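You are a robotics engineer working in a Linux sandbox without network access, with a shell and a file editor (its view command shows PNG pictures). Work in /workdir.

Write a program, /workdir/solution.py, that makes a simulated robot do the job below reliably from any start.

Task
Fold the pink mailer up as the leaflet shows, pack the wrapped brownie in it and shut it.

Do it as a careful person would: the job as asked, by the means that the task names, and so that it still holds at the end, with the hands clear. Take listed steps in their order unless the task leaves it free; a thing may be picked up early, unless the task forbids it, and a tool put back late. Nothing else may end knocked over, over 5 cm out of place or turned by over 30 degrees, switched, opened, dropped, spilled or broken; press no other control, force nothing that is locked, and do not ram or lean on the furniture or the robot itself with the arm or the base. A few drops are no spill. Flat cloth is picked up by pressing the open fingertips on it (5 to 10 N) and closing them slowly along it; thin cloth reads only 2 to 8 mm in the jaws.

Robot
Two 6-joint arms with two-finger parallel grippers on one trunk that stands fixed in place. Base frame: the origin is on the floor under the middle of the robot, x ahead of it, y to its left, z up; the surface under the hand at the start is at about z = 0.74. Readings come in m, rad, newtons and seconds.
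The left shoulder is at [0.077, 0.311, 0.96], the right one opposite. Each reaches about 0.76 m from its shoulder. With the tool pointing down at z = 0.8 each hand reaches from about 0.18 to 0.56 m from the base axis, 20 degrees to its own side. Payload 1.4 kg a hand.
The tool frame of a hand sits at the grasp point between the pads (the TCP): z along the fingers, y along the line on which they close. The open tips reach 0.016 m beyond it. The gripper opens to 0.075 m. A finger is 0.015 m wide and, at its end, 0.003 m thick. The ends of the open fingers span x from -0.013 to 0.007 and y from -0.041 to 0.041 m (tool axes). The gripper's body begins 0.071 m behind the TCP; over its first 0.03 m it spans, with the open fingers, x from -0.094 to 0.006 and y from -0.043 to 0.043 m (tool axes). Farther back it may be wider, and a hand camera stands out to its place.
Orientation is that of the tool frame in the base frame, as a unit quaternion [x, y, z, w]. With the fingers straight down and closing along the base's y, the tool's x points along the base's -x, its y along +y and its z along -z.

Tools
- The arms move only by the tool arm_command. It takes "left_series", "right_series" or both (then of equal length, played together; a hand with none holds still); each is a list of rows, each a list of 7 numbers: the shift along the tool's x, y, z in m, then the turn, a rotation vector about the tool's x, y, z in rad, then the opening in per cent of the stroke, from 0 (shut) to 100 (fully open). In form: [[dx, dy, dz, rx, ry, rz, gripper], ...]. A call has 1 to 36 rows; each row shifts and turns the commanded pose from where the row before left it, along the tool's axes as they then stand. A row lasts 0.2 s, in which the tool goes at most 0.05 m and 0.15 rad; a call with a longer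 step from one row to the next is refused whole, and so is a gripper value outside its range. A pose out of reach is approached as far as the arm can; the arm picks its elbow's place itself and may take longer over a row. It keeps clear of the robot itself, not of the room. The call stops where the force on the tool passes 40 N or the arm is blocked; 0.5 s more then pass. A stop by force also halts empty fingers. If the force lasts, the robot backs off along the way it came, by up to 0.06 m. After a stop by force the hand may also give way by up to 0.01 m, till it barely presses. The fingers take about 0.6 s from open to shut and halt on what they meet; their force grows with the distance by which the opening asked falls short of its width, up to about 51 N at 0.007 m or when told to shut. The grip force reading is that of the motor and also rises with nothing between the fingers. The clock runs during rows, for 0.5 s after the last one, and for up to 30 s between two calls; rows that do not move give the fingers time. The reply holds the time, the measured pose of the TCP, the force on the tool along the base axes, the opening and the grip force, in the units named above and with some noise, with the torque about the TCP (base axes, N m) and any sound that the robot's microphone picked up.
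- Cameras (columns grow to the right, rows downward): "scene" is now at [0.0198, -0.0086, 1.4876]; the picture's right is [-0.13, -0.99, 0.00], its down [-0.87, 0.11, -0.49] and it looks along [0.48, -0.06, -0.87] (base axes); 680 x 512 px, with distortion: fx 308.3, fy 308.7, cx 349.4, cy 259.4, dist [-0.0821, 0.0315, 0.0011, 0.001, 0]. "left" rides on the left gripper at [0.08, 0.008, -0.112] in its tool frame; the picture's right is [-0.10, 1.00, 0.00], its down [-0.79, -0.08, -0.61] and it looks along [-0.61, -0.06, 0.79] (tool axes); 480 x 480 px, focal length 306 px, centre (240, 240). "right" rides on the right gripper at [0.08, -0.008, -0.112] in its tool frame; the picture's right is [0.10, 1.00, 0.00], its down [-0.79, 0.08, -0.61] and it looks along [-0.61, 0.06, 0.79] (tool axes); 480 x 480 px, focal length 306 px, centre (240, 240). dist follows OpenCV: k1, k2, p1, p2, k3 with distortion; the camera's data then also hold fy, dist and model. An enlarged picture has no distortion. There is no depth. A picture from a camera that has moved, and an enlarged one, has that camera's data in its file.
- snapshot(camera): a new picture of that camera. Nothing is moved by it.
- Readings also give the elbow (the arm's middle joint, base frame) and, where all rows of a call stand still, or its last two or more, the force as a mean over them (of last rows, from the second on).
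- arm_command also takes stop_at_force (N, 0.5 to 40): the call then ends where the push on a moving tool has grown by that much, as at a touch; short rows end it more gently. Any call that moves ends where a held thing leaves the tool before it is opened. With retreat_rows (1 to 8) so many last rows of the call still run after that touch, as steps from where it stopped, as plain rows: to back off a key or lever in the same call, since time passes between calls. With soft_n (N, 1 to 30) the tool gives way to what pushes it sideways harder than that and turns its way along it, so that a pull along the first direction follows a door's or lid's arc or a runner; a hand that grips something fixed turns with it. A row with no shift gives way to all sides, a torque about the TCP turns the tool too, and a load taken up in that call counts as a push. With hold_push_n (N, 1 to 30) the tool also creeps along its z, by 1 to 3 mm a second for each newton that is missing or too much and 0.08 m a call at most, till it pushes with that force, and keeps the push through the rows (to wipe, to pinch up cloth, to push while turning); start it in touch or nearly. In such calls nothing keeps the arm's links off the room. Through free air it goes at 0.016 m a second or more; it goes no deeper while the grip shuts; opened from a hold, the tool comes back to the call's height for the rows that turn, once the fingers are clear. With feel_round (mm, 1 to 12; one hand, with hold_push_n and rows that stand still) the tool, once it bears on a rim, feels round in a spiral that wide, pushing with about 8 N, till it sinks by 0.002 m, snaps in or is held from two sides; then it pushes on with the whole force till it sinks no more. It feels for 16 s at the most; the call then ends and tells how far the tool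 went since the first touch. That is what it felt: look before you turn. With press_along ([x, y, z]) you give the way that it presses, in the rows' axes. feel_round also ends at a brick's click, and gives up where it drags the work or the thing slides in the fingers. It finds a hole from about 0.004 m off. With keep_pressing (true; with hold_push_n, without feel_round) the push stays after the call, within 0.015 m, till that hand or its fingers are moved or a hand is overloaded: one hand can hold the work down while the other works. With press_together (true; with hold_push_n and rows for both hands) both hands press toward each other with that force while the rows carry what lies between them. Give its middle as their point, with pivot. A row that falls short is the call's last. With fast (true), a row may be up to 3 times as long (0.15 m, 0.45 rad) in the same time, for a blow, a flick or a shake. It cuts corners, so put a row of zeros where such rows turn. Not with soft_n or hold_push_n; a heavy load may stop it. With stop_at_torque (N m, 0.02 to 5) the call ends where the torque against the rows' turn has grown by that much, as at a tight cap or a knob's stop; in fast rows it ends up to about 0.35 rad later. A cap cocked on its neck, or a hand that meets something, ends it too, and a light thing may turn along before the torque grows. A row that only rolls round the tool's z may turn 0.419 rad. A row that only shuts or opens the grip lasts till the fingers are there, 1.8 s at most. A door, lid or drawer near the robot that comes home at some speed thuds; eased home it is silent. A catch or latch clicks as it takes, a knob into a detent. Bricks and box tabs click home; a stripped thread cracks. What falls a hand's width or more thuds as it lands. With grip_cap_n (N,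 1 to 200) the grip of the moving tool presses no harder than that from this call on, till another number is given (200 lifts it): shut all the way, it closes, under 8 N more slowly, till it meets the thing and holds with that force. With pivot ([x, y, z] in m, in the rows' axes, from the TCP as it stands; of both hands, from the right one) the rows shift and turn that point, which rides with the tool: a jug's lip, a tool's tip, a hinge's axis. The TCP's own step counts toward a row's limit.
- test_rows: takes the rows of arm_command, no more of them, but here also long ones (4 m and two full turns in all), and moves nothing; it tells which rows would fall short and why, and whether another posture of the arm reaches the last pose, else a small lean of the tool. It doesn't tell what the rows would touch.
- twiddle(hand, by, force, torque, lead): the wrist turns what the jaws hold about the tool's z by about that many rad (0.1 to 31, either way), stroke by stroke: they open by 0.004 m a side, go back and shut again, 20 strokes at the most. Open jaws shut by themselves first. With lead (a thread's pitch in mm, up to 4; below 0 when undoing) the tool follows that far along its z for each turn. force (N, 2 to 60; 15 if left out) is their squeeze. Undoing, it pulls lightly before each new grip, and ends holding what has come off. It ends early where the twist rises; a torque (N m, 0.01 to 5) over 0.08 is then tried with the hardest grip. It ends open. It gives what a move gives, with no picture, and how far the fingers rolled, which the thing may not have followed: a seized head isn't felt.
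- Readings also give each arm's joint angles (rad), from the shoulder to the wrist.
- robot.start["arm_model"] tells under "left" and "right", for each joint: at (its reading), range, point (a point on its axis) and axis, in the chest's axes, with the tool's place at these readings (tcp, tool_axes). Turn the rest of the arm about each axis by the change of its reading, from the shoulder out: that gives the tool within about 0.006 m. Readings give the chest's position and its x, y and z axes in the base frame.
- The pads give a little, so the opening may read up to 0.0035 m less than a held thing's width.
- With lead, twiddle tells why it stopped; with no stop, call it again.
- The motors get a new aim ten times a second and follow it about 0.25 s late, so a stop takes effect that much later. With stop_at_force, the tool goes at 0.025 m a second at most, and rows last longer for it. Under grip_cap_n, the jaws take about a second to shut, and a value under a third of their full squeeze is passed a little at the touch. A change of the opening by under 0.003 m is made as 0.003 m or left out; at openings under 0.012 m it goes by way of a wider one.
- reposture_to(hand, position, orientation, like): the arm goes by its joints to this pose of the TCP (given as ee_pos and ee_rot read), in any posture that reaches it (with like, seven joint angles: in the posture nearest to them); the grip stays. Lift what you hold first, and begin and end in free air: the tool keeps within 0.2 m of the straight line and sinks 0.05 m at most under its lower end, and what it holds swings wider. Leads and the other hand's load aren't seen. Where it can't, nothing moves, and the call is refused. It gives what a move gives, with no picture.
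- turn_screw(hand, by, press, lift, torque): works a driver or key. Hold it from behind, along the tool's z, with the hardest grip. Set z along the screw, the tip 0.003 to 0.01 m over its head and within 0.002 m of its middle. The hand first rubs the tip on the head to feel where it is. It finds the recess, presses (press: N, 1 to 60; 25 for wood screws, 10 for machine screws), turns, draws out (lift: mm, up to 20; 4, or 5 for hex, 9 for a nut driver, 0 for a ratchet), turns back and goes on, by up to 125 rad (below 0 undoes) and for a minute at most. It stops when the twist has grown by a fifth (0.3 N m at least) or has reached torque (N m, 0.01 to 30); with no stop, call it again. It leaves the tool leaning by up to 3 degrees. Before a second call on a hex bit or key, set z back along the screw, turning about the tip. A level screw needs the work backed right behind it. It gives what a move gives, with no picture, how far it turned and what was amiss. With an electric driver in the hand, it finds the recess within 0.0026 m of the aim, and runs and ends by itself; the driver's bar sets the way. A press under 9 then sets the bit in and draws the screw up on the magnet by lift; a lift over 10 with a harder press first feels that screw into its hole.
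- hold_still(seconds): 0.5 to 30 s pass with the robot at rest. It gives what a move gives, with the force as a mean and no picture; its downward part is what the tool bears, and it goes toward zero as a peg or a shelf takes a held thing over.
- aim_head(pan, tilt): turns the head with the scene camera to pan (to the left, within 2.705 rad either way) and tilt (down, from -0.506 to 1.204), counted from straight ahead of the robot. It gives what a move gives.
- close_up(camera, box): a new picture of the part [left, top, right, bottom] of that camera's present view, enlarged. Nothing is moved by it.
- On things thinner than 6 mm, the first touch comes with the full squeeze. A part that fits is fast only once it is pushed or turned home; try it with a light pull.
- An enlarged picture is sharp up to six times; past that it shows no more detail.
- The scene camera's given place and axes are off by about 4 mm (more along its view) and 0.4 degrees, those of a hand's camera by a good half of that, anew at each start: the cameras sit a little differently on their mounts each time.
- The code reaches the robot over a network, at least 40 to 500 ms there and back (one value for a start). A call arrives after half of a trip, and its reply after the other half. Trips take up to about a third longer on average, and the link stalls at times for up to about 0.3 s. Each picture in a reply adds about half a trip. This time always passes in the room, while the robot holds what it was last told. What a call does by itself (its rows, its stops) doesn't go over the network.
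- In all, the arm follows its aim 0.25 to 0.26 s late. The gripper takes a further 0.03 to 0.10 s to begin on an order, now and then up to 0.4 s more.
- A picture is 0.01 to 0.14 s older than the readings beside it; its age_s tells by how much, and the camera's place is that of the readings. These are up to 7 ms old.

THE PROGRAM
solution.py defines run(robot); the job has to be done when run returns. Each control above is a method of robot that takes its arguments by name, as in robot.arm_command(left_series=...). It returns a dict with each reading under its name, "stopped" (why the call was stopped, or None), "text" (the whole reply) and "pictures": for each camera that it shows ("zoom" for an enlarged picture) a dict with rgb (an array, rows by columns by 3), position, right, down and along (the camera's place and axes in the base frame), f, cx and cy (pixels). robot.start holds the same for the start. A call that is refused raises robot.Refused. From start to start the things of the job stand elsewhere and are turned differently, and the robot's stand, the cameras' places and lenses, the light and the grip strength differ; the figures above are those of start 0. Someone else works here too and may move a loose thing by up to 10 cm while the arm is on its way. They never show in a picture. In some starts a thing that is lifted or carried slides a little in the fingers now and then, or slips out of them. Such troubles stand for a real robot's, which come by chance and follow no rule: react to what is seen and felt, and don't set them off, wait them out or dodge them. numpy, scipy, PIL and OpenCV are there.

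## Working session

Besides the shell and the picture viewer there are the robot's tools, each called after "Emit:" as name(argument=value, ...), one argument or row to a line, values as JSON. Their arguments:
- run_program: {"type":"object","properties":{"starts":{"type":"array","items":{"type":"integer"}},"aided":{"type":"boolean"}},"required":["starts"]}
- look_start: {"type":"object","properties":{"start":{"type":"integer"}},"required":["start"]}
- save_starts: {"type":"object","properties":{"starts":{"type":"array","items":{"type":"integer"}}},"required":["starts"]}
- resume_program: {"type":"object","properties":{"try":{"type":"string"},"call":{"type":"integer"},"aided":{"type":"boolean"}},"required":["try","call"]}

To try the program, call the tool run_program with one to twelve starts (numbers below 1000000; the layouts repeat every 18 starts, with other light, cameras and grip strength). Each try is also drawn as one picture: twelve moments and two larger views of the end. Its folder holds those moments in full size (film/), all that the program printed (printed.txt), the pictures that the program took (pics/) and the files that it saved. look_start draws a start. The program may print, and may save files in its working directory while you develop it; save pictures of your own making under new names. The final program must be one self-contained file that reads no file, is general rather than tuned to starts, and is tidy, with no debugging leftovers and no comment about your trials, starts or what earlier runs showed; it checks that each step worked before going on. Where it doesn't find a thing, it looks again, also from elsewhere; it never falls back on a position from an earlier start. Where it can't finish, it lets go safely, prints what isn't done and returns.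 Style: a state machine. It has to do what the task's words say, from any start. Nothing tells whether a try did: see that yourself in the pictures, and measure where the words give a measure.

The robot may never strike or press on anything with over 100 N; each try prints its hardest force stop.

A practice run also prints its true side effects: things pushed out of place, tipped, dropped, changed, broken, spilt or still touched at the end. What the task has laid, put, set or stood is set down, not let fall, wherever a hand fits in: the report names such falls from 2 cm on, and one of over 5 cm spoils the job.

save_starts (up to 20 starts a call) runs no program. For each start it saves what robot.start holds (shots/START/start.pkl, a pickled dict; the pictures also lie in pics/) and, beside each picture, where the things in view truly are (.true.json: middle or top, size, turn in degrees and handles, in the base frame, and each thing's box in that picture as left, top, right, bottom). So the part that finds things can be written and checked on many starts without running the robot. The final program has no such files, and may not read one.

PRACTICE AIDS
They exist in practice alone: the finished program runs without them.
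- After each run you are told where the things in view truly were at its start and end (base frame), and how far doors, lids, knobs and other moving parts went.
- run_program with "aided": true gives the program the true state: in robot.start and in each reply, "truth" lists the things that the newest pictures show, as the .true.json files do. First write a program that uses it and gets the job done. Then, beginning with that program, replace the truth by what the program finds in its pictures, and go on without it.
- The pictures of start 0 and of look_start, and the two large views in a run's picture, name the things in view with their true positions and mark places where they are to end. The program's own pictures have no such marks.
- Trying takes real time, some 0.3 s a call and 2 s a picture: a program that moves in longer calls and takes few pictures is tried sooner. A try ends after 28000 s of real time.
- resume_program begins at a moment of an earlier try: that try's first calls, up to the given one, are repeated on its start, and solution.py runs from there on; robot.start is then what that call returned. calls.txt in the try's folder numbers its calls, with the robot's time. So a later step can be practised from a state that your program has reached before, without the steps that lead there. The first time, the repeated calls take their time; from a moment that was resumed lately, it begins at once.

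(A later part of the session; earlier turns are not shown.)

```bash
cd /workdir; ls; wc -l src/* dev/*
```

```text
__pycache__
dev
pics
runs
shots
solution.py
src
start0
state
view
      77 src/a_base.py
     223 src/b_arm.py
      27 src/c_see.py
     186 src/d_mailer.py
       0 dev/__pycache__
  208691 dev/cal0.pkl
      19 dev/cal0.py
      45 dev/cal1.py
      85 dev/chk.py
      20 dev/e.py
      69 dev/exp_base.py
      10 dev/fr.py
      42 dev/geo.py
      53 dev/hook.py
      17 dev/ident.py
      39 dev/ident2.py
      44 dev/kin.py
       3 dev/lib.py
      28 dev/lib0.py
       2 dev/mk.sh
       8 dev/mont.py
      10 dev/show.py
      22 dev/tips.py
      43 dev/vis0.py
  209763 totalwc: dev/__pycache__: Is a directory
```

```bash
cd /workdir; cat src/a_base.py src/b_arm.py
```

```text
import itertools

import cv2
import numpy as np
from scipy.optimize import least_squares
from scipy.spatial.transform import Rotation

MM = 0.001
DEG = np.pi / 180
X, Y, Z = np.eye(3)


class Trouble(Exception):
    """A step cannot be finished."""


# ---------------------------------------------------------------- geometry

def unit(v):
    v = np.asarray(v, float)
    return v / np.linalg.norm(v)


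def rot(v):
    return cv2.Rodrigues(np.asarray(v, float))[0]


def rotvec(R):
    return Rotation.from_matrix(R).as_rotvec()


def pose(p=(0, 0, 0), R=None):
    T = np.eye(4)
    T[:3, 3] = p
    if R is not None:
        T[:3, :3] = R
    return T


def pose6(x):
    return pose(x[:3], rot(x[3:]))


def inv(T):
    return pose(-T[:3, :3].T @ T[:3, 3], T[:3, :3].T)


def apply(T, p):
    return np.asarray(p, float) @ T[:3, :3].T + T[:3, 3]


def shifted(T, d):
    return pose(T[:3, 3] + d, T[:3, :3])


def turn_about(point, v):
    R = rot(v)
    return pose(point - R @ point, R)


def gap6(A, B):
    """Shift and turn that lead from pose A to pose B."""
    return np.r_[B[:3, 3] - A[:3, 3], rotvec(B[:3, :3] @ A[:3, :3].T)]


def blend(A, B, t):
    d = gap6(A, B) * t
    return pose(A[:3, 3] + d[:3], rot(d[3:]) @ A[:3, :3])


def facing(z, x):
    """Rotation with the fingers along z and the camera's side towards x."""
    z = unit(z)
    x = unit(np.asarray(x, float) - z * np.dot(x, z))
    return np.c_[x, np.cross(z, x), z]


# -------------------------------------------------------------------- arms

JOINTS = [0, 1, 3, 4, 5, 6]
STIFFNESS = np.array([80, 80, 80, 10, 10, 10.0])      # N m / rad
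DRAG = [[0.009, 0.006, 0.017, 0.017, 0.020, 0.016],   # rad that friction holds a joint back, moving up
        [0.004, 0.013, 0.019, 0.022, 0.019, 0.013]]   # and down
STROKE = 0.075
TIP = np.array([0.0, 0.0, 0.016])                     # middle of the fingers' ends, from the TCP
TIP_CORNER = np.array([0.0045, 0.0397, 0.0157])       # what the hand camera sees of an open finger's end
# Expected size of each calibration term: base, joint zeros, camera mount, gear play, sag.
CALIBRATION_SPREAD = np.r_[[0.01] * 3, [0.02] * 3, [0.06] * 6, [0.004] * 3, [0.01] * 3, [0.002] * 6, [0.1] * 6]


class Chain:
    """The arm's kinematics as the motors know them."""

    def __init__(self, model, chest):
        self.at = np.array(model["at"])[JOINTS]
        self.low, self.high = np.array(model["range"])[JOINTS].T
        self.point = np.array(model["point"])[JOINTS] + chest
        self.axis = np.array([unit(model["axis"][j]) for j in JOINTS])
        axes = Rotation.from_matrix(np.array(model["tool_axes"]).T).as_matrix()
        self.tool = pose(np.array(model["tcp"]) + chest, axes)

    def forward(self, q):
        """Tool pose, joint axes and joint points."""
        R, t = np.eye(3), np.zeros(3)
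        axes, points = np.empty((6, 3)), np.empty((6, 3))
        for j in range(6):
            axes[j], points[j] = R @ self.axis[j], R @ self.point[j] + t
            R = R @ rot(self.axis[j] * (q[j] - self.at[j]))
            t = points[j] - R @ self.point[j]
        return pose(t, R) @ self.tool, axes, points

    def jacobian(self, q, at=(0, 0, 0)):
        T, axes, points = self.forward(q)
        return np.vstack([np.cross(axes, apply(T, at) - points).T, axes.T])

    def weight_torque(self, q):
        T, axes, points = self.forward(q)
        moment = np.cross(apply(T, [-0.04, 0, -0.12]) - points, -8 * Z)
        moment[:3] += np.cross((points[2] + points[3]) / 2 - points[:3], -15 * Z)
        moment[:2] += np.cross((points[2] - points[1]) / 2, -15 * Z)
        return (axes * moment).sum(1)


class Arm:
    """One arm: where its fingertips truly are, and what to command to get them somewhere."""

    def __init__(self, name, start):
        self.name = name
        self.side = 1 if name == "right" else -1
        self.chain = Chain(start["arm_model"][name], start["chest position"])
        self.aim = self.read_pose(start)
        self.mount = inv(self.aim) @ Picture(start["pictures"][name]).pose
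        self.grip = 100.0
        self.way = np.zeros(6)                        # the way each joint last moved
        self.push = np.zeros(3)
        self.drag = np.array(DRAG)
        self.terms = np.zeros(len(CALIBRATION_SPREAD))
        self.tip_from_camera = inv(self.mount) @ pose(TIP)
        self.update(start)
        self.goal = self.tip

    def read_pose(self, reply):
        return pose(reply[self.name + "_ee_pos"], Rotation.from_quat(reply[self.name + "_ee_rot"]).as_matrix())

    def refine(self, q, T, trust):
        """Joint angles near q that agree with the tool pose T."""
        weight = np.array([1, 1, 1, 0.15, 0.15, 0.15]) * trust
        A = self.chain.jacobian(q) * weight[:, None]
        self.q = q + np.linalg.solve(A.T @ A + np.eye(6), A.T @ (gap6(self.chain.forward(q)[0], T) * weight))

    def learn(self):
        """After a move through free air, correct the friction of the joints that moved."""
        short = (self.planned - self.q) * self.way
        for j in np.nonzero((self.travel > 0.015) & (np.abs(short) < 0.02))[0]:
            self.drag[int(self.way[j] < 0), j] += 0.2 * (short[j] - 0.001)

    def update(self, reply):
        self.refine(np.array(reply[self.name + "_joint angles"])[JOINTS], self.read_pose(reply), 3)
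        self.gap = reply[self.name + "_finger_gap"]
        self.force = np.array(reply[self.name + "_force"])

    def camera_at(self, q, way, terms=None):
        t = self.terms if terms is None else terms
        sag = t[24:30] * self.chain.weight_torque(q) / STIFFNESS
        T = self.chain.forward(q + t[6:12] + (t[18:24] - 0.0025) * way + sag)[0]
        base = shifted(turn_about(self.chain.point[0], t[3:6]), t[:3])
        return base @ T @ pose6(t[12:18]) @ self.mount

    def tip_at(self, q, way):
        return self.camera_at(q, way) @ self.tip_from_camera

    @property
    def camera(self):
        return self.camera_at(self.q, self.way)

    @property
    def tip(self):
        return self.tip_at(self.q, self.way)

    def solve(self, T, q=None):
        """Joint readings that put the fingertips at T, or None if T is out of reach."""
        q = self.chain.at if q is None else q
        weight = np.array([1, 1, 1, 0.2, 0.2, 0.2])
        for _ in range(50):
            miss = gap6(self.tip_at(q, 0), T) * weight
            if np.abs(miss).max() < 5e-5:
                return q
            A = self.chain.jacobian(q, TIP) * weight[:, None]
            step = np.linalg.solve(A.T @ A + 1e-5 * np.eye(6), A.T @ miss)
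            q = np.clip(q + step * min(1, 0.4 / np.abs(step).max()), self.chain.low + 0.06, self.chain.high - 0.06)
        return None

    def friction(self, q, way):
        """How far the command has to lead each joint to keep it moving that way."""
        lead = np.where(way > 0, self.drag[0], self.drag[1])
        lead[1] += 0.0023 * abs(self.chain.weight_torque(q)[1])
        return lead * way

    def plan(self, steps):
        """Motor aims and grips, row by row, for a list of Steps."""
        rows, way = [], self.way
        reached = turned = q = self.planned if self.push.any() else self.q
        T, push = self.goal, self.push
        for step in steps:
            end = T if step.pose is None else step.pose
            grip = self.grip if step.grip is None else step.grip
            d = gap6(T, end)
            n = max(step.rows, int(np.ceil(max(np.linalg.norm(d[:3]), 0.17 * np.linalg.norm(d[3:])) / step.pace)))
            for k in range(1, n + 1):
                q = self.solve(blend(T, end, k / n), q)
                if q is None:
                    raise Trouble(f"the {self.name} hand cannot reach {np.round(end[:3, 3], 3)}")
                need = q - (self.terms[18:24] - 0.0025) * way - reached
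                moving = np.abs(need) > 0.002
                new_way = np.where(moving, np.sign(need), way)
                if k == 1 and (new_way != way).any():
                    rows.append((self.motor_aim(reached, new_way, push), self.grip))
                turned, way = np.where(new_way != way, reached, turned), new_way
                reached = np.where(moving, q - (self.terms[18:24] - 0.0025) * way, reached)
                force = push + (step.push - push) * k / n
                rows.append((self.motor_aim(reached, way, force), self.grip + (grip - self.grip) * k / n))
            T, push, self.grip = end, step.push, grip
        self.goal, self.push, self.way = T, push, way
        self.planned, self.travel = reached, np.abs(reached - turned)
        return rows

    def motor_aim(self, q, way, force):
        lean = self.chain.jacobian(q, TIP)[:3].T @ force / STIFFNESS
        return self.chain.forward(np.clip(q + self.friction(q, way) + lean, self.chain.low, self.chain.high))[0]

    def calibrate(self, views):
        """Fit the arm's errors to (joints, ways, true camera pose) triples."""
        weight = np.r_[[1 / 0.0006] * 3, [1 / 0.003] * 3]

        def misses(x):
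            gaps = [gap6(self.camera_at(q, way, x * CALIBRATION_SPREAD), T) * weight for q, way, T in views]
            return np.r_[np.concatenate(gaps), x]

        fit = least_squares(misses, self.terms / CALIBRATION_SPREAD, loss="soft_l1", f_scale=2, max_nfev=15)
        self.terms = fit.x * CALIBRATION_SPREAD
        self.goal = self.tip
        return fit.fun[:6 * len(views)].reshape(-1, 6) / weight


class Step:
    """A straight piece of a hand's path: end pose, metres a row, opening, and force to bear on the work."""

    def __init__(self, pose=None, pace=0.02, grip=None, push=(0, 0, 0), rows=1):
        self.pose, self.pace, self.grip, self.push, self.rows = pose, pace, grip, np.array(push, float), rows


class Hands:
    """Both arms behind the robot's arm_command."""

    def __init__(self, robot):
        self.robot = robot
        self.left, self.right = Arm("left", robot.start), Arm("right", robot.start)
        self.both = (self.left, self.right)
        self.reply = robot.start

    def take(self, reply):
        self.reply = reply
        for arm in self.both:
            arm.update(reply)

    def move(self, paths, **options):
        """Play {arm: [Step, ...]} together."""
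        plans = {arm: arm.plan(steps) for arm, steps in paths.items()}
        series = {arm: [] for arm in plans}
        for k in range(max(map(len, plans.values()))):
            ends = {arm: rows[min(k, len(rows) - 1)] for arm, rows in plans.items()}
            gaps = [gap6(arm.aim, T) for arm, (T, _) in ends.items()]
            parts = 1 + int(max(max(np.linalg.norm(d[:3]) / 0.049, np.linalg.norm(d[3:]) / 0.148) for d in gaps))
            for arm, (T, grip) in ends.items():
                for left_over in range(parts, 0, -1):
                    nxt = blend(arm.aim, T, 1 / left_over)
                    d = inv(arm.aim) @ nxt
                    series[arm].append([*map(float, d[:3, 3]), *map(float, rotvec(d[:3, :3])), float(np.clip(grip, 0, 100))])
                    arm.aim = nxt
        for k in range(0, max(map(len, series.values())), 36):
            rows = {arm.name + "_series": r[k:k + 36] for arm, r in series.items()}
            self.take(self.robot.arm_command(**rows, **options))
            if self.reply["stopped"] or "out of reach" in self.reply["text"]:
                raise Trouble("the arms were stopped: " + str(self.reply["stopped"]))

    def glide(self, paths):
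        """Move through free air, come to rest, and learn from where the arms end."""
        self.move({arm: steps + [Step(push=steps[-1].push, rows=2)] for arm, steps in paths.items()})
        for arm in paths:
            arm.learn()

    def place(self, paths, within=0.001):
        """Glide, then correct until the fingertips are where they should be."""
        self.glide(paths)
        for _ in range(3):
            off = [arm for arm in paths if np.linalg.norm(arm.tip[:3, 3] - arm.goal[:3, 3]) > within]
            if off:
                self.move({arm: [Step(rows=2)] for arm in off})
```

```bash
cd /workdir; cat src/c_see.py src/d_mailer.py
```

```text
# ---------------------------------------------------------------- pictures

class Picture:
    """A picture with its camera's lens and pose."""

    def __init__(self, data, camera=None):
        self.rgb = np.ascontiguousarray(data["rgb"])
        axes = Rotation.from_matrix(np.c_[data["right"], data["down"], data["along"]]).as_matrix()
        self.pose = pose(data["position"], axes) if camera is None else camera
        self.f = np.array([data["f"], data.get("fy", data["f"])])
        self.centre = np.array([data["cx"], data["cy"]]) - 0.5
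        self.dist = np.array(data["dist"]) if "dist" in data else None

    def project(self, points, camera=None):
        T = self.pose if camera is None else camera
        d = (points - T[:3, 3]) @ T[:3, :3]
        xy = d[..., :2] / np.maximum(d[..., 2:], 1e-3)
        if self.dist is not None:
            k1, k2, p1, p2, k3 = self.dist
            x, y = xy[..., 0], xy[..., 1]
            r = np.minimum(x * x + y * y, 3)
            g = 1 + r * (k1 + r * (k2 + r * k3))
            xy = np.stack([x * g + 2 * p1 * x * y + p2 * (r + 2 * x * x),
                           y * g + p1 * (r + 2 * y * y) + 2 * p2 * x * y], -1)
        return xy * self.f + self.centre


# -------------------------------------------------------------- the mailer
# Its frame: origin on the table under the middle of the floor, x to the right, y to the lid.

TABLE_Z = 0.74
CARD = 0.003


def _panels():
    """name: (parent, point on the crease, axis that folds it up, outline), all in mm on the flat blank."""
    def whole(half):
        return half + [(-u, v) for u, v in half[::-1]]

    def flip(outline, su, sv):
        return [(su * u, sv * v) for u, v in outline][::su * sv]

    panels = {
        "floor": (None, (0, 0), X, whole([(85.2, -56.5), (88.3, -56.5), (88.3, 56.5), (85.2, 56.5)])),
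        "front": ("floor", (0, -56.5), -X, whole([(3.7, -104.6), (7.4, -107.1), (10.4, -114.5), (85.2, -114.5), (85.2, -56.5)])),
        "back": ("floor", (0, 56.5), X, whole([(85.2, 56.5), (85.2, 114.5), (77.2, 114.5)])),
        "lid": ("back", (0, 114.5), X, whole([(77.2, 114.5), (77.2, 116.5), (77.2, 217.3), (77.2, 223.8), (72.2, 223.8)])),
        "tuck": ("lid", (0, 223.8), X, whole([(72.2, 223.8), (72.2, 256), (70.7, 263.6), (66.4, 270.1), (60, 274.5), (52, 276)])),
    }
    ear = [(85.2, 59.6), (134, 59.6), (137.4, 63.2), (137.4, 96.4), (112.6, 110.4), (85.2, 112.5)]
    wing = [(77.2, 116.5), (84.6, 117.6), (92, 121.2), (98.6, 126.8), (112.6, 143), (126, 163.5), (126, 200.4), (77.2, 217.3)]
    outer = [(88.3, -56.5), (93, -57.8), (146.3, -57.8), (146.3, -53.6), (146.3, 53.6), (146.3, 57.8), (93, 57.8), (88.3, 56.5)]
    top = [(146.3, -53.6), (153, -53.4), (153, 53.4), (146.3, 53.6)]
    inner = [(153, -53.4), (209, -51.2), (209, -40), (212, -39), (212, -20), (209, -19),
             (209, 19), (212, 20), (212, 39), (209, 40), (209, 51.2), (153, 53.4)]
    for side, s in (("right", 1), ("left", -1)):
        panels[side + " front ear"] = ("front", (85.2 * s, 0), -Y * s, flip(ear, s, -1))
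        panels[side + " back ear"] = ("back", (85.2 * s, 0), -Y * s, flip(ear, s, 1))
        panels[side + " wing"] = ("lid", (77 * s, 0), -Y * s, flip(wing, s, 1))
        panels[side + " outer"] = ("floor", (88.3 * s, 0), -Y * s, flip(outer, s, 1))
        panels[side + " top"] = (side + " outer", (146.3 * s, 0), -Y * s, flip(top, s, 1))
        panels[side + " inner"] = (side + " top", (153 * s, 0), -Y * s, flip(inner, s, 1))
    return panels


PANELS = _panels()
NAMES = list(PANELS)
SLOTS = [[(a, c), (a, d), (b, d), (b, c)] for a, b in ((79.4, 83.8), (-83.8, -79.4)) for c, d in ((17.8, 41.6), (-41.6, -17.8))]


def fold(angles):
    """Each panel's move from the flat blank, in the mailer's frame, for {name: degrees}."""
    moves = {None: np.eye(4)}
    for name, (parent, (u, v), axis, _) in PANELS.items():
        moves[name] = moves[parent] @ turn_about(np.array([u * MM, v * MM, CARD / 2]), axis * angles.get(name, 0) * DEG)
    return moves


def draw_blank(scale, size, turn):
    """Mask of the flat blank seen from above, its floor's middle in the middle; rows run along -y."""
    mask = np.zeros((size, size), np.uint8)
    R = rot(Z * turn)[:2, :2]
    for *_, outline in PANELS.values():
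        xy = np.array(outline) * MM @ R.T / scale * [1, -1] + size // 2
        cv2.fillPoly(mask, [np.int32(xy * 16)], 1, shift=4)
    return mask


def _rim():
    """Points along the cut edges of the flat blank's upper face, and their outward normals."""
    mask = draw_blank(0.0005, 1200, 0)
    points, normals = [], []
    for outline, hole in [(p[3], False) for p in PANELS.values()] + [(s, True) for s in SLOTS]:
        corners = np.array(outline, float)
        for a, b in zip(corners, np.roll(corners, -1, 0)):
            length = np.linalg.norm(b - a)
            n = np.array([b[1] - a[1], a[0] - b[0]]) / length
            count = int(length / 3)
            for t in (np.arange(count) + 0.5) / max(count, 1):
                p = a + t * (b - a)
                u, v = p + 3.5 * n
                if abs(p[0]) < 210 and (hole or not mask[round(600 - 2 * v), round(600 + 2 * u)]):
                    points.append([*(p * MM), CARD])
                    normals.append([*n, 0])
    return np.array(points), np.array(normals)


RIM, RIM_NORMAL = _rim()


def tints(rgb):
    """Red and blue over green, as parts of the brightness, and the red level."""
    im = cv2.GaussianBlur(rgb.astype(np.float32), (0, 0), 0.7)
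    total = im.sum(2) + 20
    return (im[..., 0] - im[..., 1]) / total, (im[..., 2] - im[..., 1]) / total, np.ascontiguousarray(im[..., 0])


def pinkness(rgb):
    """From 0 to 1, how much each pixel has the card's colour."""
    red, blue, level = tints(rgb)
    likely = (red > 0.07) & (red < 0.2) & (np.abs(blue) < 0.05) & (level > 0.75 * np.percentile(level, 80))
    r0, b0 = (np.median(red[likely]), np.median(blue[likely])) if likely.sum() > 300 else (0.125, 0.012)
    return np.exp(-((red - r0) / (0.5 * r0)) ** 4 - ((blue - b0) / 0.05) ** 4) * np.clip((level - 50) / 30, 0, 1)


def hand_mask():
    """Pixels of a hand camera that its own open gripper leaves free."""
    mask = np.ones((480, 480), np.uint8)
    gripper = [(0, 290), (145, 175), (175, 175), (170, 325), (298, 335), (298, 175), (335, 175), (480, 300), (480, 480), (0, 480)]
    cv2.fillPoly(mask, [np.array(gripper)], 0)
    return mask


def fit_rim(picture, place, x, spread, free=None, reach=(30, 30, 20, 14, 8, 5, 3, 3, 3)):
    """Fit x so that the flat blank's rim falls on the picture's edges; place(x) is the camera in the blank's frame.

    Returns x and the count of rim points that were met, and of those in view.
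    """
    pink, level = pinkness(picture.rgb), tints(picture.rgb)[2]
    free = np.ones(pink.shape, np.uint8) if free is None else free
    x, index = np.array(x, float), np.arange(len(RIM))
    for far in reach:
        camera = place(x)
        at = picture.project(RIM, camera)
        along = picture.project(RIM + 1e-4 * np.cross(Z, RIM_NORMAL), camera) - at
        out = np.c_[along[:, 1], -along[:, 0]] / (np.linalg.norm(along, axis=1)[:, None] + 1e-12)
        out *= np.sign(((picture.project(RIM + 1e-4 * RIM_NORMAL, camera) - at) * out).sum(1))[:, None]
        t = np.arange(-far - 2, far + 2.1, 0.5)
        line = (at[:, None] + t[:, None] * out[:, None]).astype(np.float32)
        profile = cv2.remap(pink if far > 5 else level, line, None, cv2.INTER_LINEAR)
        if far <= 5:
            profile *= 2 / (profile.max(1, keepdims=True) + 1)
        drop = profile[:, :-2] - profile[:, 2:]
        k = np.clip((drop * np.exp(-0.5 * (t[1:-1] / far) ** 2)).argmax(1), 1, drop.shape[1] - 2)
        a, b, c = (drop[index, k + j] for j in (-1, 0, 1))
        offset = t[k + 1] + 0.5 * np.clip(0.5 * (a - c) / np.minimum(a - 2 * b + c, -1e-6), -1, 1)
        in_view = cv2.remap(free, line, None, cv2.INTER_NEAREST).min(1) > 0
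        seen = in_view & (b > 0.08)
        J = np.stack([((picture.project(RIM, place(x + e)) - at) * out).sum(1) / 1e-5 for e in 1e-5 * np.eye(len(x))], 1)
        step = np.zeros(len(x))
        for n in range(8):
            w = seen / (1 + ((offset - J @ step) * (2 + n) / far) ** 2) ** 2
            step = np.linalg.solve((J.T * w) @ J + far * np.diag(np.asarray(spread) ** -2.0), (J.T * w) @ offset)
        x += step
    return x, int((seen & (np.abs(offset - J @ step) < 1.2)).sum()), int(in_view.sum())


def on_table(x):
    return pose([x[0], x[1], TABLE_Z], rot(Z * x[2]))


def table_grid(scale):
    """Points of the table's plane as a picture seen from above: columns along x, rows along -y."""
    gx, gy = np.meshgrid(np.arange(-0.1, 1.0, scale), np.arange(0.8, -0.7, -scale))
    return np.stack([gx, gy, np.full(gx.shape, TABLE_Z)], -1)


def find_blank(picture):
    """Rough x, y and turn of the flat blank in a scene picture, and how well it matches (0 to 1)."""
    scale, size = 0.005, 121
    grid = table_grid(scale)
    pink = cv2.remap(pinkness(picture.rgb), picture.project(grid).astype(np.float32), None, cv2.INTER_LINEAR)
    best = (0, 0, 0, 0)
    for turn in np.arange(-180, 180, 3) * DEG:
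        inside = draw_blank(scale, size, turn)
        around = cv2.dilate(inside, np.ones((9, 9), np.uint8)) - inside
        score = cv2.matchTemplate(pink, (inside / inside.sum() - around / around.sum()).astype(np.float32), cv2.TM_CCORR)
        _, value, _, (col, row) = cv2.minMaxLoc(score)
        best = max(best, (value, *grid[row + size // 2, col + size // 2, :2], turn))
    return np.array(best[1:]), best[0]


def finger_end(picture, near):
    """Pixel of the end of the dark finger that points up near the given pixel, or None."""
    x0, y0 = int(near[0]) - 22, int(near[1]) - 28
    level = picture.rgb[y0:y0 + 64, x0:x0 + 44].max(2).astype(np.float32)
    dark = np.percentile(level[-12:], 10)
    count, labels, stats, _ = cv2.connectedComponentsWithStats((level < dark + 30).astype(np.uint8))
    k = 1 + np.argmax(stats[1:, 4] * (stats[1:, 1] + stats[1:, 3] == len(level)))
    top = stats[k, 1]
    col = int(np.nonzero(labels[top] == k)[0].mean())
    if not (5 <= top < 56 and 8 <= col <= 35):
        return None
    patch = level[top - 4:top + 5, col - 7:col + 8]
    behind = np.median(patch[:2])
    if patch[:2].std() > 8 or behind < dark + 70:
        return None
    cover = np.clip((behind - patch) / (behind - dark), 0, 1)
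    cover[cover < 0.12] = 0
    middle = (cover[4:7] * np.arange(15)).sum() / cover[4:7].sum()
    return np.array([x0 + col - 7 + middle, y0 + top + 4.5 - cover[:, 5:10].sum(0).max()])
```

```bash
cd /workdir; cat dev/hook.py dev/exp_base.py dev/e.py dev/mk.sh dev/show.py dev/lib.py dev/chk.py
```

```text
# ---- dev hooks
import pickle,glob,os,time
np.set_printoptions(precision=1,suppress=True,linewidth=220)
SHORT={'pink mailer':'box','wrapped brownie':'brownie'}
class Spy:
    def __init__(s,robot): s.r=robot;s.start=robot.start;s.Refused=robot.Refused;s.n=0;s.truth={};s.t=robot.start.get('t',0);s.eat(robot.start)
    def eat(s,r):
        for t in r.get('truth',[]):
            n=t['name'];n=SHORT.get(n,n.replace('pink mailer ','').replace(' wall','').replace('lid wing','wing').replace(' flap',''));s.truth[n]=dict(t,n=s.n)
        s.t=r.get('t',s.t)
    def __getattr__(s,k):
        f=getattr(s.r,k)
        def g(**kw):
            s.n+=1;r=f(**kw);s.eat(r)
            snd=[l for l in r['text'].split('\n') if l.split(':')[0] not in KNOWN and not l.startswith(('left_','right_','right joints','left joints'))] if k=='arm_command' else []
            if snd:print('   >>',s.n,snd)
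            return r
        return g
    def box(s):
        T=s.truth;b=T['box'];y=b['yaw']*DEG
        if 'front' in T and 'back' in T and T['front']['n']==s.n==T['back']['n']: pass
        return pose([b['centre'][0],b['centre'][1],TABLE_Z],rot(Z*y))
    def ang(s):
        ab=lambda n:''.join(w[0] for w in n.split()).upper() if ' ' in n else n
        b=s.truth.get('box',{})
        return 'box %s %s %s | '%(b.get('centre'),b.get('yaw'),b.get('tilt'))+' '.join('%s=%.1f%s'%(ab(n),s.truth[n]['now'],'' if s.truth[n]['n']==s.n else '?') for n in NAMES if n in s.truth and 'now' in s.truth[n] and abs(s.truth[n]['now'])>=.5)
KNOWN={'t','chest position','chest axes','head pan, tilt'}
def flat(o):
    if isinstance(o,(Spy,)):return None
    return o
def save(job,name):
    spy=job.robot;job.robot=job.hands.robot=None
    def enc(o):
        return o
    import __main__
    d=dict(n=spy.n,t=spy.t,truth=spy.truth,job={k:v for k,v in job.__dict__.items() if k not in('hands','robot','left','right') and not isinstance(v,(Picture,Arm)) and not callable(v)},
           arms=[{k:v for k,v in a.__dict__.items() if k!='chain'} for a in job.hands.both],chains=[a.chain.__dict__ for a in job.hands.both],q=job.hands.reply['right_joint angles']+job.hands.reply['left_joint angles'])
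    job.robot=job.hands.robot=spy
    pickle.dump(d,open('/workdir/state/%s_%d_%.1f_%d.pkl'%(name,spy.n,spy.t,time.time()*1000%1e9),'wb'));print('== ckpt',name,'call',spy.n,'t',spy.t)
def restore(robot,cls):
    st=robot.start;best=None
    for f in sorted(glob.glob('/workdir/state/*.pkl'),key=os.path.getmtime):
        if abs(float(f.split('_')[-2])-st['t'])>8:continue
        d=pickle.load(open(f,'rb'));e=np.abs(np.array(d['q'])-(st['right_joint angles']+st['left_joint angles'])).max()+.01*abs(d['t']-st['t'])
        if best is None or e<=best[0]:best=(e,f,d)
    e,f,d=best;print('restored',f,'%.4f'%e)
    job=cls.__new__(cls);job.__dict__.update(d['job']);spy=Spy(robot);spy.n=d['n'];spy.truth={**d['truth']};spy.eat(st)
    H=Hands.__new__(Hands);arms=[]
    for a,c in zip(d['arms'],d['chains']):
        A=Arm.__new__(Arm);A.__dict__.update(a);A.chain=Chain.__new__(Chain);A.chain.__dict__.update(c);arms.append(A)
    H.left,H.right=arms;H.both=tuple(arms);H.robot=spy;H.take(st);job.hands=H;job.robot=spy;job.left,job.right=arms
    return job,os.path.basename(f).rsplit('_',3)[0]

DOWN=facing(-Z,-X)
def lean(out=0,fwd=0,spin=0,side=1):
    """tool leaning: body toward own side by out, toward robot by fwd; spin turns camera toward own side"""
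    return rot(X*side*out*DEG)@rot(-Y*fwd*DEG)@rot(Z*side*spin*DEG)@DOWN
class Exp:
    def __init__(s,robot):
        s.robot=Spy(robot);s.hands=Hands(s.robot);s.left,s.right=s.hands.both;s.k=0
    def park(s,*arms):
        s.hands.move({a:[Step(shifted(a.goal,Z*max(0,.9-a.goal[2,3])),.03),Step(pose([.27,-.33*a.side,.93],DOWN),.04)] for a in arms})
    def look(s,cam):
        p=Picture(s.robot.snapshot(camera=cam)['pictures'][cam])
        if cam!='scene':a=getattr(s,cam);a.refine(a.q,p.pose@inv(a.mount),30);p.pose=a.camera
        return p
    def shot(s,name,half=.2,at=(0,0,.04)):
        P=s.scene;c=P.project(apply(s.box,at));w=half*P.f[0]/np.linalg.norm(s.box[:3,3]-P.pose[:3,3])
        r=s.robot.close_up(camera='scene',box=[float(c[0]-w),float(c[1]-.75*w),float(c[0]+w),float(c[1]+.75*w)])
        s.k+=1;im=r['pictures']['zoom']['rgb'][...,::-1].copy();cv2.putText(im,name,(5,25),0,.8,(0,255,0),2);cv2.imwrite('s%03d.png'%s.k,im)
    def find(s):
        s.park(s.left,s.right);p=s.look('scene');x,sc=find_blank(p)
        x,n,nv=fit_rim(p,lambda x:inv(on_table(x))@p.pose,x,[.02,.02,.1],reach=(8,5,3,3));s.box=on_table(x);print('blank',x*[1000,1000,1/DEG],'%.2f'%sc,n,nv);p.rgb=None;s.scene_d=p.__dict__
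    @property
    def scene(s):
        p=Picture.__new__(Picture);p.__dict__.update(s.scene_d);return p
    def calibrate(s,at=None,arms=None):
        for a in arms or (s.right,s.left):
            views=[];ends=[[],[]];sd=a.side
            for u,v,h,o,f,sp in[(70,-20,150,10,10,0),(60,20,90,0,0,70),(30,-60,80,10,-15,10),(90,30,70,45,0,0),(40,-70,110,35,35,-20),(-10,0,90,25,0,90),(110,-60,70,50,-10,40),(20,40,100,15,30,30),(0,-50,70,5,0,0),(120,0,90,20,0,-40)]:
                T=(s.box if at is None else at)@pose(np.array([u*sd,v,h])*MM,lean(o,f,sp,sd).T.T);T[:3,:3]=lean(o,f,sp,sd)
                if a.solve(T) is None:print('unreach',u,v);continue
                s.hands.glide({a:[Step(T,.025,100),Step()]});p=s.look(a.name);C=inv(s.box)@p.pose
                place=lambda x:pose(C[:3,3]+x[:3],rot(x[3:])@C[:3,:3])
                x,n,nv=fit_rim(p,place,np.zeros(6),[.01]*3+[.1]*3,hand_mask())
                if n>60 and n>.7*nv:views.append((a.q,a.way,s.box@place(x)));res=a.calibrate(views)
                for e,sg in zip(ends,(-1,1)):
                    c=finger_end(p,p.project(TIP_CORNER*[1,sg,1],a.mount))
                    if c is not None:e.append(c)
            cs=np.array([np.median(e,0) for e in ends]);r=least_squares(lambda x:(p.project(TIP_CORNER*[[1,-1,1],[1,1,1]]+x,a.mount)-cs).ravel(),np.zeros(3))
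            a.tip_from_camera=inv(a.mount)@pose(TIP+r.x);a.goal=a.tip
            print('res',res.std(0)*1000,'tips',[len(e) for e in ends],r.x*1000,'tool',a.terms[12:18]*1000,'off',a.terms[6:12]*1000,'base',a.terms[:6]*1000)
            s.park(a)
    def B(s,u,v,w,R): return s.box@pose(np.array([u,v,w])*MM,rot(Z*np.pi/2)@R)
    def say(s,tag,*arms,box=False):
        print(tag,s.robot.n,*['%s %s miss %s F %s g%.1f'%(a.name[0],apply(inv(s.box),a.tip[:3,3])*1000,s.box[:3,:3].T@(a.tip[:3,3]-a.goal[:3,3])*1000,a.force,a.gap*1000) for a in arms],s.robot.ang().split('|')[1] if not box else s.robot.ang())
    def hold(s,a,u,v,R,g=0,F=10):
        s.hands.move({a:[Step(s.B(u,v,110,R),.03,g)]});s.hands.place({a:[Step(s.B(u,v,12,R),.015)]});s.hands.move({a:[Step(s.B(u,v,2,R),.004),Step(push=-F*Z,rows=2)]})
    def F(s,a,u,v,w,R,g=100,which=None):
        """pose with the lower finger's end at u,v,w"""
        k=-a.side if which is None else which
        return s.B(u,v,w,R)@pose([0,-k*g*.000375,0])
    def sayf(s,tag,a,which=None,box=False):
        k=-a.side if which is None else which
        p=apply(inv(s.box)@a.tip,[0,k*a.gap/2,0])*1000;m=s.box[:3,:3].T@(a.tip[:3,3]-a.goal[:3,3])*1000
        print(tag,s.robot.n,p,'miss',m,'g%.1f'%(a.gap*1000),s.robot.ang().split('|')[1] if not box else s.robot.ang())
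    def at(s,a,p,o,gap=0,x=0):
        """pose with the outer finger's end at box point p (given for the right side)"""
        return s.box@pose(np.array([p[0]*a.side,p[1],p[2]])*MM,rot(Z*np.pi/2)@lean(*o,a.side))@pose([-x*MM,a.side*gap*MM/2,0])
    def vec(s,a,f): return s.box[:3,:3]@(np.array(f,float)*[a.side,1,1])
    def press(s,a,p,o,F=15,g=0,up=80):
        H=s.hands;p=np.array([*p,3.]);H.move({a:[Step(s.at(a,p+Z*up,o),.03,g)]});H.glide({a:[Step(s.at(a,p+Z*8,o),.015)]});H.move({a:[Step(s.at(a,p,o),.004),Step(push=-F*Z,rows=2)]})
    def lift(s,a,d=(0,0,80)):
        s.hands.move({a:[Step(rows=1),Step(shifted(a.goal,s.vec(a,d)*MM),.02)]})
    def sync(s):
        b=s.robot.truth['box'];T=pose([b['centre'][0],b['centre'][1],TABLE_Z],rot(Z*b['yaw']*DEG))
        if not hasattr(s,'off'):s.off=s.box@inv(pose([.341,.004,TABLE_Z],rot(Z*-85*DEG)))
        s.box=s.off@T
    def A(s,n): return s.robot.truth[n]['now']
def on(name,p,angles): return apply(fold(angles)[name],np.array(p)*MM)*1000
def way(name,d,angles): return fold(angles)[name][:3,:3]@np.array(d,float)
def run(robot):
    s,tag=restore(robot,Exp)
    L,R=s.left,s.right;H=s.hands;a=L;s.sync()
    s.lift(R,(0,0,40));s.press(R,(45,-30),(35,25,90),22,up=40);s.say('hold',R,box=True)
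    o=(57,0,0)
    H.move({a:[Step(s.at(a,(145,175,30),o),.02,0)]});H.place({a:[Step(s.at(a,(138,175,5),o),.01)]})
    H.move({a:[Step(s.at(a,(108,175,5),o),.004,push=s.vec(a,(-1,0,0)))]});s.say('under',a,box=True)
    def st(t,F=1.3):
        an={'back':t,'lid':5*F/1.3*min(1,t/10)};p=(np.interp(t,[0,10,30,60,120],[108,95,80,70,60]),np.interp(t,[0,90],[175,160]),-4)
        p=on('lid',p,an);p[2]=max(p[2],5)
        return Step(s.at(a,p,(np.interp(t,[0,15,50,110],[57,72,72,50]),0,0)),.012,push=s.vec(a,way('lid',(0,0,F),an)))
    for t0,t1 in((0,15),(15,40),(40,80),(80,112)):
        H.move({a:[st(t) for t in np.linspace(t0,t1,9)[1:]]});s.say('p1',a,box=True)
        if s.A('back')<4:return
    s.shot('p1')
    H.move({a:[st(t,1.3*max(0,t-58)/54) for t in np.linspace(112,48,12)[1:]]});s.say('rel',a,box=True)
    s.lift(R,(0,0,30));s.press(R,(135,5),(50,5,0),20,up=30);s.shot('h2')
    H.move({a:[st(t,1.3*np.clip((t-58)/54,0,1)) for t in np.linspace(48,166,24)[1:]]+[Step(rows=2,push=-1.3*Z)]});s.say('p2',a,box=True);s.shot('p2')
    H.move({a:[st(t,1.3*max(0,t-88)/78) for t in np.linspace(166,78,14)[1:]]});s.say('rel',a,box=True)
    H.move({a:[Step(shifted(a.goal,s.vec(a,(110,0,0))*MM),.02)]});s.lift(R,(20,0,60));s.shot('end');s.say('end',box=True);save(s,'back')
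#!/bin/bash
cd /workdir; cat src/[a-e]_*.py dev/hook.py dev/exp_base.py $1 > solution.py; python3 -m py_compile solution.py
import sys,glob,os;sys.path.insert(0,'/workdir/dev')
from mont import *
d=sys.argv[1] if len(sys.argv)>1 and sys.argv[1]!='-' else sorted(glob.glob('/workdir/runs/*'))[-1]
f=sorted(glob.glob(d+'/s[0-9]*.png'))
if len(sys.argv)>2:f=eval('f[%s]'%sys.argv[2])
if f:
    c=2 if len(f)<=4 else 3 if len(f)<=9 else 4;w=min(600,1440//c)
    cv2.imwrite('/workdir/view/a.png',mont([cv2.resize(i,(w,w*3//4),interpolation=cv2.INTER_AREA) for i in map(cv2.imread,f)],c))
print(d,len(f))
if len(sys.argv)<=2:print(open(d+'/printed.txt').read()[:-1900])
import glob,pickle,sys,json
for f in sorted(glob.glob('/workdir/src/[a-e]_*.py')): exec(compile(open(f).read(),f,'exec'))
np.set_printoptions(precision=1,suppress=True,linewidth=200)
exec(open('/workdir/dev/lib.py').read())
from scipy.spatial import ConvexHull,cKDTree
from scipy.ndimage import distance_transform_edt as edt
DOWN=facing(-Z,-X)
def lean(out=0,fwd=0,spin=0,side=1): return rot(X*side*out*DEG)@rot(-Y*fwd*DEG)@rot(Z*side*spin*DEG)@DOWN
st=pickle.load(open('/workdir/shots/5/start.pkl','rb'))
ARM={1:Arm('right',st),-1:Arm('left',st)}
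def surf(V,h):
    V=np.array(V,float);out=[]
    for s in ConvexHull(V).simplices:
        a,b,c=V[s];n=int(max(np.linalg.norm(b-a),np.linalg.norm(c-a),np.linalg.norm(c-b))/h)+1
        out+=[a+(b-a)*i/n+(c-a)*j/n for i in range(n+1) for j in range(n+1-i)]
    out=np.array(out);_,k=np.unique(np.round(out/h*1.3),axis=0,return_index=True);return np.r_[V,out[k]]
def bx(x,y,z): return list(itertools.product(x,y,z))
FP=[[(5.5,0,0),(-7,0,0),(5.5,2.7,0),(-7,2.7,0),(5.5,0,-15),(-19,0,-15),(5.5,5.5,-15),(-19,3,-15),(-5,5.5,-15)],
    [(5.5,0,-15),(-19,0,-15),(5.5,5.5,-15),(-19,3,-15),(-5,5.5,-15),(5.5,0,-40),(-42,0,-40),(5.5,14,-40),(-42,5,-40),(-15,14,-40)],
    [(5.5,0,-40),(-42,0,-40),(5.5,14,-40),(-42,5,-40),(-15,14,-40),(5.5,0,-72),(-95,0,-66),(-95,0,-72),(5.5,27,-72),(-95,27,-72)],bx((-95,5.5),(0,27),(-72,-87))]
cyl=[(-44+30*np.cos(a),30*np.sin(a),z) for a in np.arange(12)*np.pi/6 for z in(-100,-195)]
BP=[bx((-94,6),(-46,46),(-87,-102)),cyl,bx((-100,-70),(-20,20),(-100,-130)),bx((-15,75),(-6,6),(-135,-146)),bx((72,102),(-20,20),(-122,-158))]
FIN=np.concatenate([surf(p,h) for p,h in zip(FP,(2.5,4,7,9))]);BODY=np.concatenate([surf(p,10) for p in BP])
def cloud(gap): 
    f=FIN+[0,gap/2,0];return np.r_[f,f*[1,-1,1],BODY]
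SDF={}
for n,(_,_,_,o) in PANELS.items():
    m=np.zeros((900,900),np.uint8);cv2.fillPoly(m,[np.int32((np.array(o)+450)*16)],1,shift=4);SDF[n]=edt(1-m).astype(np.float32)
def dist(P,angles,names=NAMES):
    M=fold(angles);out={}
    for n in names:
        q=apply(inv(M[n]),P*MM)*1000;ij=np.clip(np.round(q[:,:2]+450).astype(int),0,899)
        out[n]=np.hypot(SDF[n][ij[:,1],ij[:,0]],q[:,2]-1.5)-1.5
    return out
BOX=on_table([.36,0,-np.pi/2])
def setbox(x,y=0,yaw=-90):
    global BOX;BOX=on_table([x,y,yaw*DEG])
def tipT(p,o,side,at=(0,0,0)):
    """pose in box frame; p=(u,v,w) given for right hand; at = point of hand (mm, tip frame, y mirrored)"""
    return pose(np.array([p[0]*side,p[1],p[2]])*MM,rot(Z*np.pi/2)@lean(*o,side))@pose(-np.array(at)*[1,side,1]*MM)
QL={}
def ik(side,T):
    a=ARM[side];q=a.solve(BOX@T,QL.get(side))
    if q is None:q=a.solve(BOX@T)
    if q is not None:QL[side]=q
    return q
def links(side,q):
    _,ax,pt=ARM[side].chain.forward(q);B=inv(BOX);pt=apply(B,pt)*1000;ax=ax@BOX[:3,:3];c=[]
    for t in np.linspace(0,1,8):c.append([*(pt[2]+(pt[3]-pt[2])*t),35])
    for t in np.linspace(0,1,8):c.append([*(pt[1]+(pt[2]-pt[1])*t),40])
    for t in(-15,0,15):c.append([*(pt[4]+ax[4]*t),33])
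    c.append([*((pt[3]+pt[4])/2),35]);return np.array(c)
def check(side,T,gap,angles,skip=10,other=None):
    C=cloud(gap);P=apply(T,C*MM)*1000;far=C[:,2]<-skip;q=ik(side,T)
    d=dist(P,angles);res=sorted((v[far].min(),n,-C[far][v[far].argmin(),2]) for n,v in d.items())
    s=' '.join('%s:%.0f@%.0f'%(n.replace('right ','R').replace('left ','L'),v,z) for v,n,z in res[:3] if v<12)+' tab%.0f'%P[far,2].min()
    if q is None:return 'NOIK '+s
    ch=ARM[side].chain;m=np.minimum(q-ch.low,ch.high-q);s='J%d:%.2f '%(m.argmin()+1,m.min())+s
    Lk=links(side,q);lk=min((v-Lk[:,3]).min() for v in dist(Lk[:,:3],angles).values())
    if lk<15:s+=' link%.0f'%lk
    W=apply(BOX,P*MM);pl=np.hypot(np.maximum(W[:,0]-.15,0),np.maximum(np.maximum(W[:,2]-.9,.87-W[:,2]),0)).min()*1000
    if pl<40:s+=' plate%.0f'%pl
    if other is not None:
        T2,g2=other;q2=ik(-side,T2);A=np.r_[np.c_[P[::3],np.zeros(len(P[::3]))],Lk];P2=apply(T2,cloud(g2)[::3]*MM)*1000;B=np.c_[P2,np.zeros(len(P2))]
        if q2 is not None:B=np.r_[B,links(-side,q2)]
        s+=' hand%.0f'%(np.linalg.norm(A[:,None,:3]-B[None,:,:3],axis=2)-A[:,None,3]-B[None,:,3]).min()
    return s
def on(name,p,angles,side=1):
    """box point (mm, as for right side) of blank point p on the panel"""
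    return apply(fold(angles)[name],np.array(p)*MM)*1000
def draw(items,angles,views=((20,35),(90,5),(0,5)),sc=1.0,W=420,Hh=360):
    ims=[];M=fold(angles)
    for az,el in views:
        R=rot(X*(90-el)*DEG).T@rot(-Z*az*DEG);im=np.full((Hh,W,3),255,np.uint8);polys=[]
        for n,(_,_,_,o) in PANELS.items():polys.append((apply(M[n],np.c_[o,np.full(len(o),1.5)]*MM)*1000,(190,170,240)))
        for T,g in items:
            for V in [np.array(p)+[0,g/2,0] for p in FP]+[(np.array(p)+[0,g/2,0])*[1,-1,1] for p in FP]+BP:
                V=apply(T,np.array(V,float)*MM)*1000;c=V@R.T;polys.append((V[ConvexHull(c[:,:2]).vertices],(150,150,150)))
        for V,col in sorted(polys,key=lambda p:(p[0]@R.T)[:,2].mean()):
            c=np.int32((V@R.T)[:,:2]*[sc,-sc]+[W/2,Hh*.72]);o=im.copy();cv2.fillPoly(o,[c],col);im=cv2.addWeighted(im,.4,o,.6,0);cv2.polylines(im,[c],True,(0,0,0),1)
        ims.append(im)
    return np.hstack(ims)
if __name__=='__main__':
    setbox(.36)
    for (o,sp),(o2,sp2),d in[((0,0),(0,0),143),((15,0),(15,0),63),((30,0),(0,0),63),((45,0),(0,0),20),((0,90),(0,90),228),((30,90),(30,90),62),((30,0),(30,90),-8)]:
        print(check(1,tipT((d-30,0,44),(o2,0,sp2),1),0,{},other=(tipT((30,0,44),(o,0,sp),-1),0)))
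    for o,x in[((0,0,45),.214),((0,0,90),.228),((30,15,90),.243),((30,30,90),.253),((50,30,90),.262),((30,0,0),.264),((30,0,0),.171)]:
        print(o,check(1,tipT((50,x*1000-360,1),o,1),0,{}))
```

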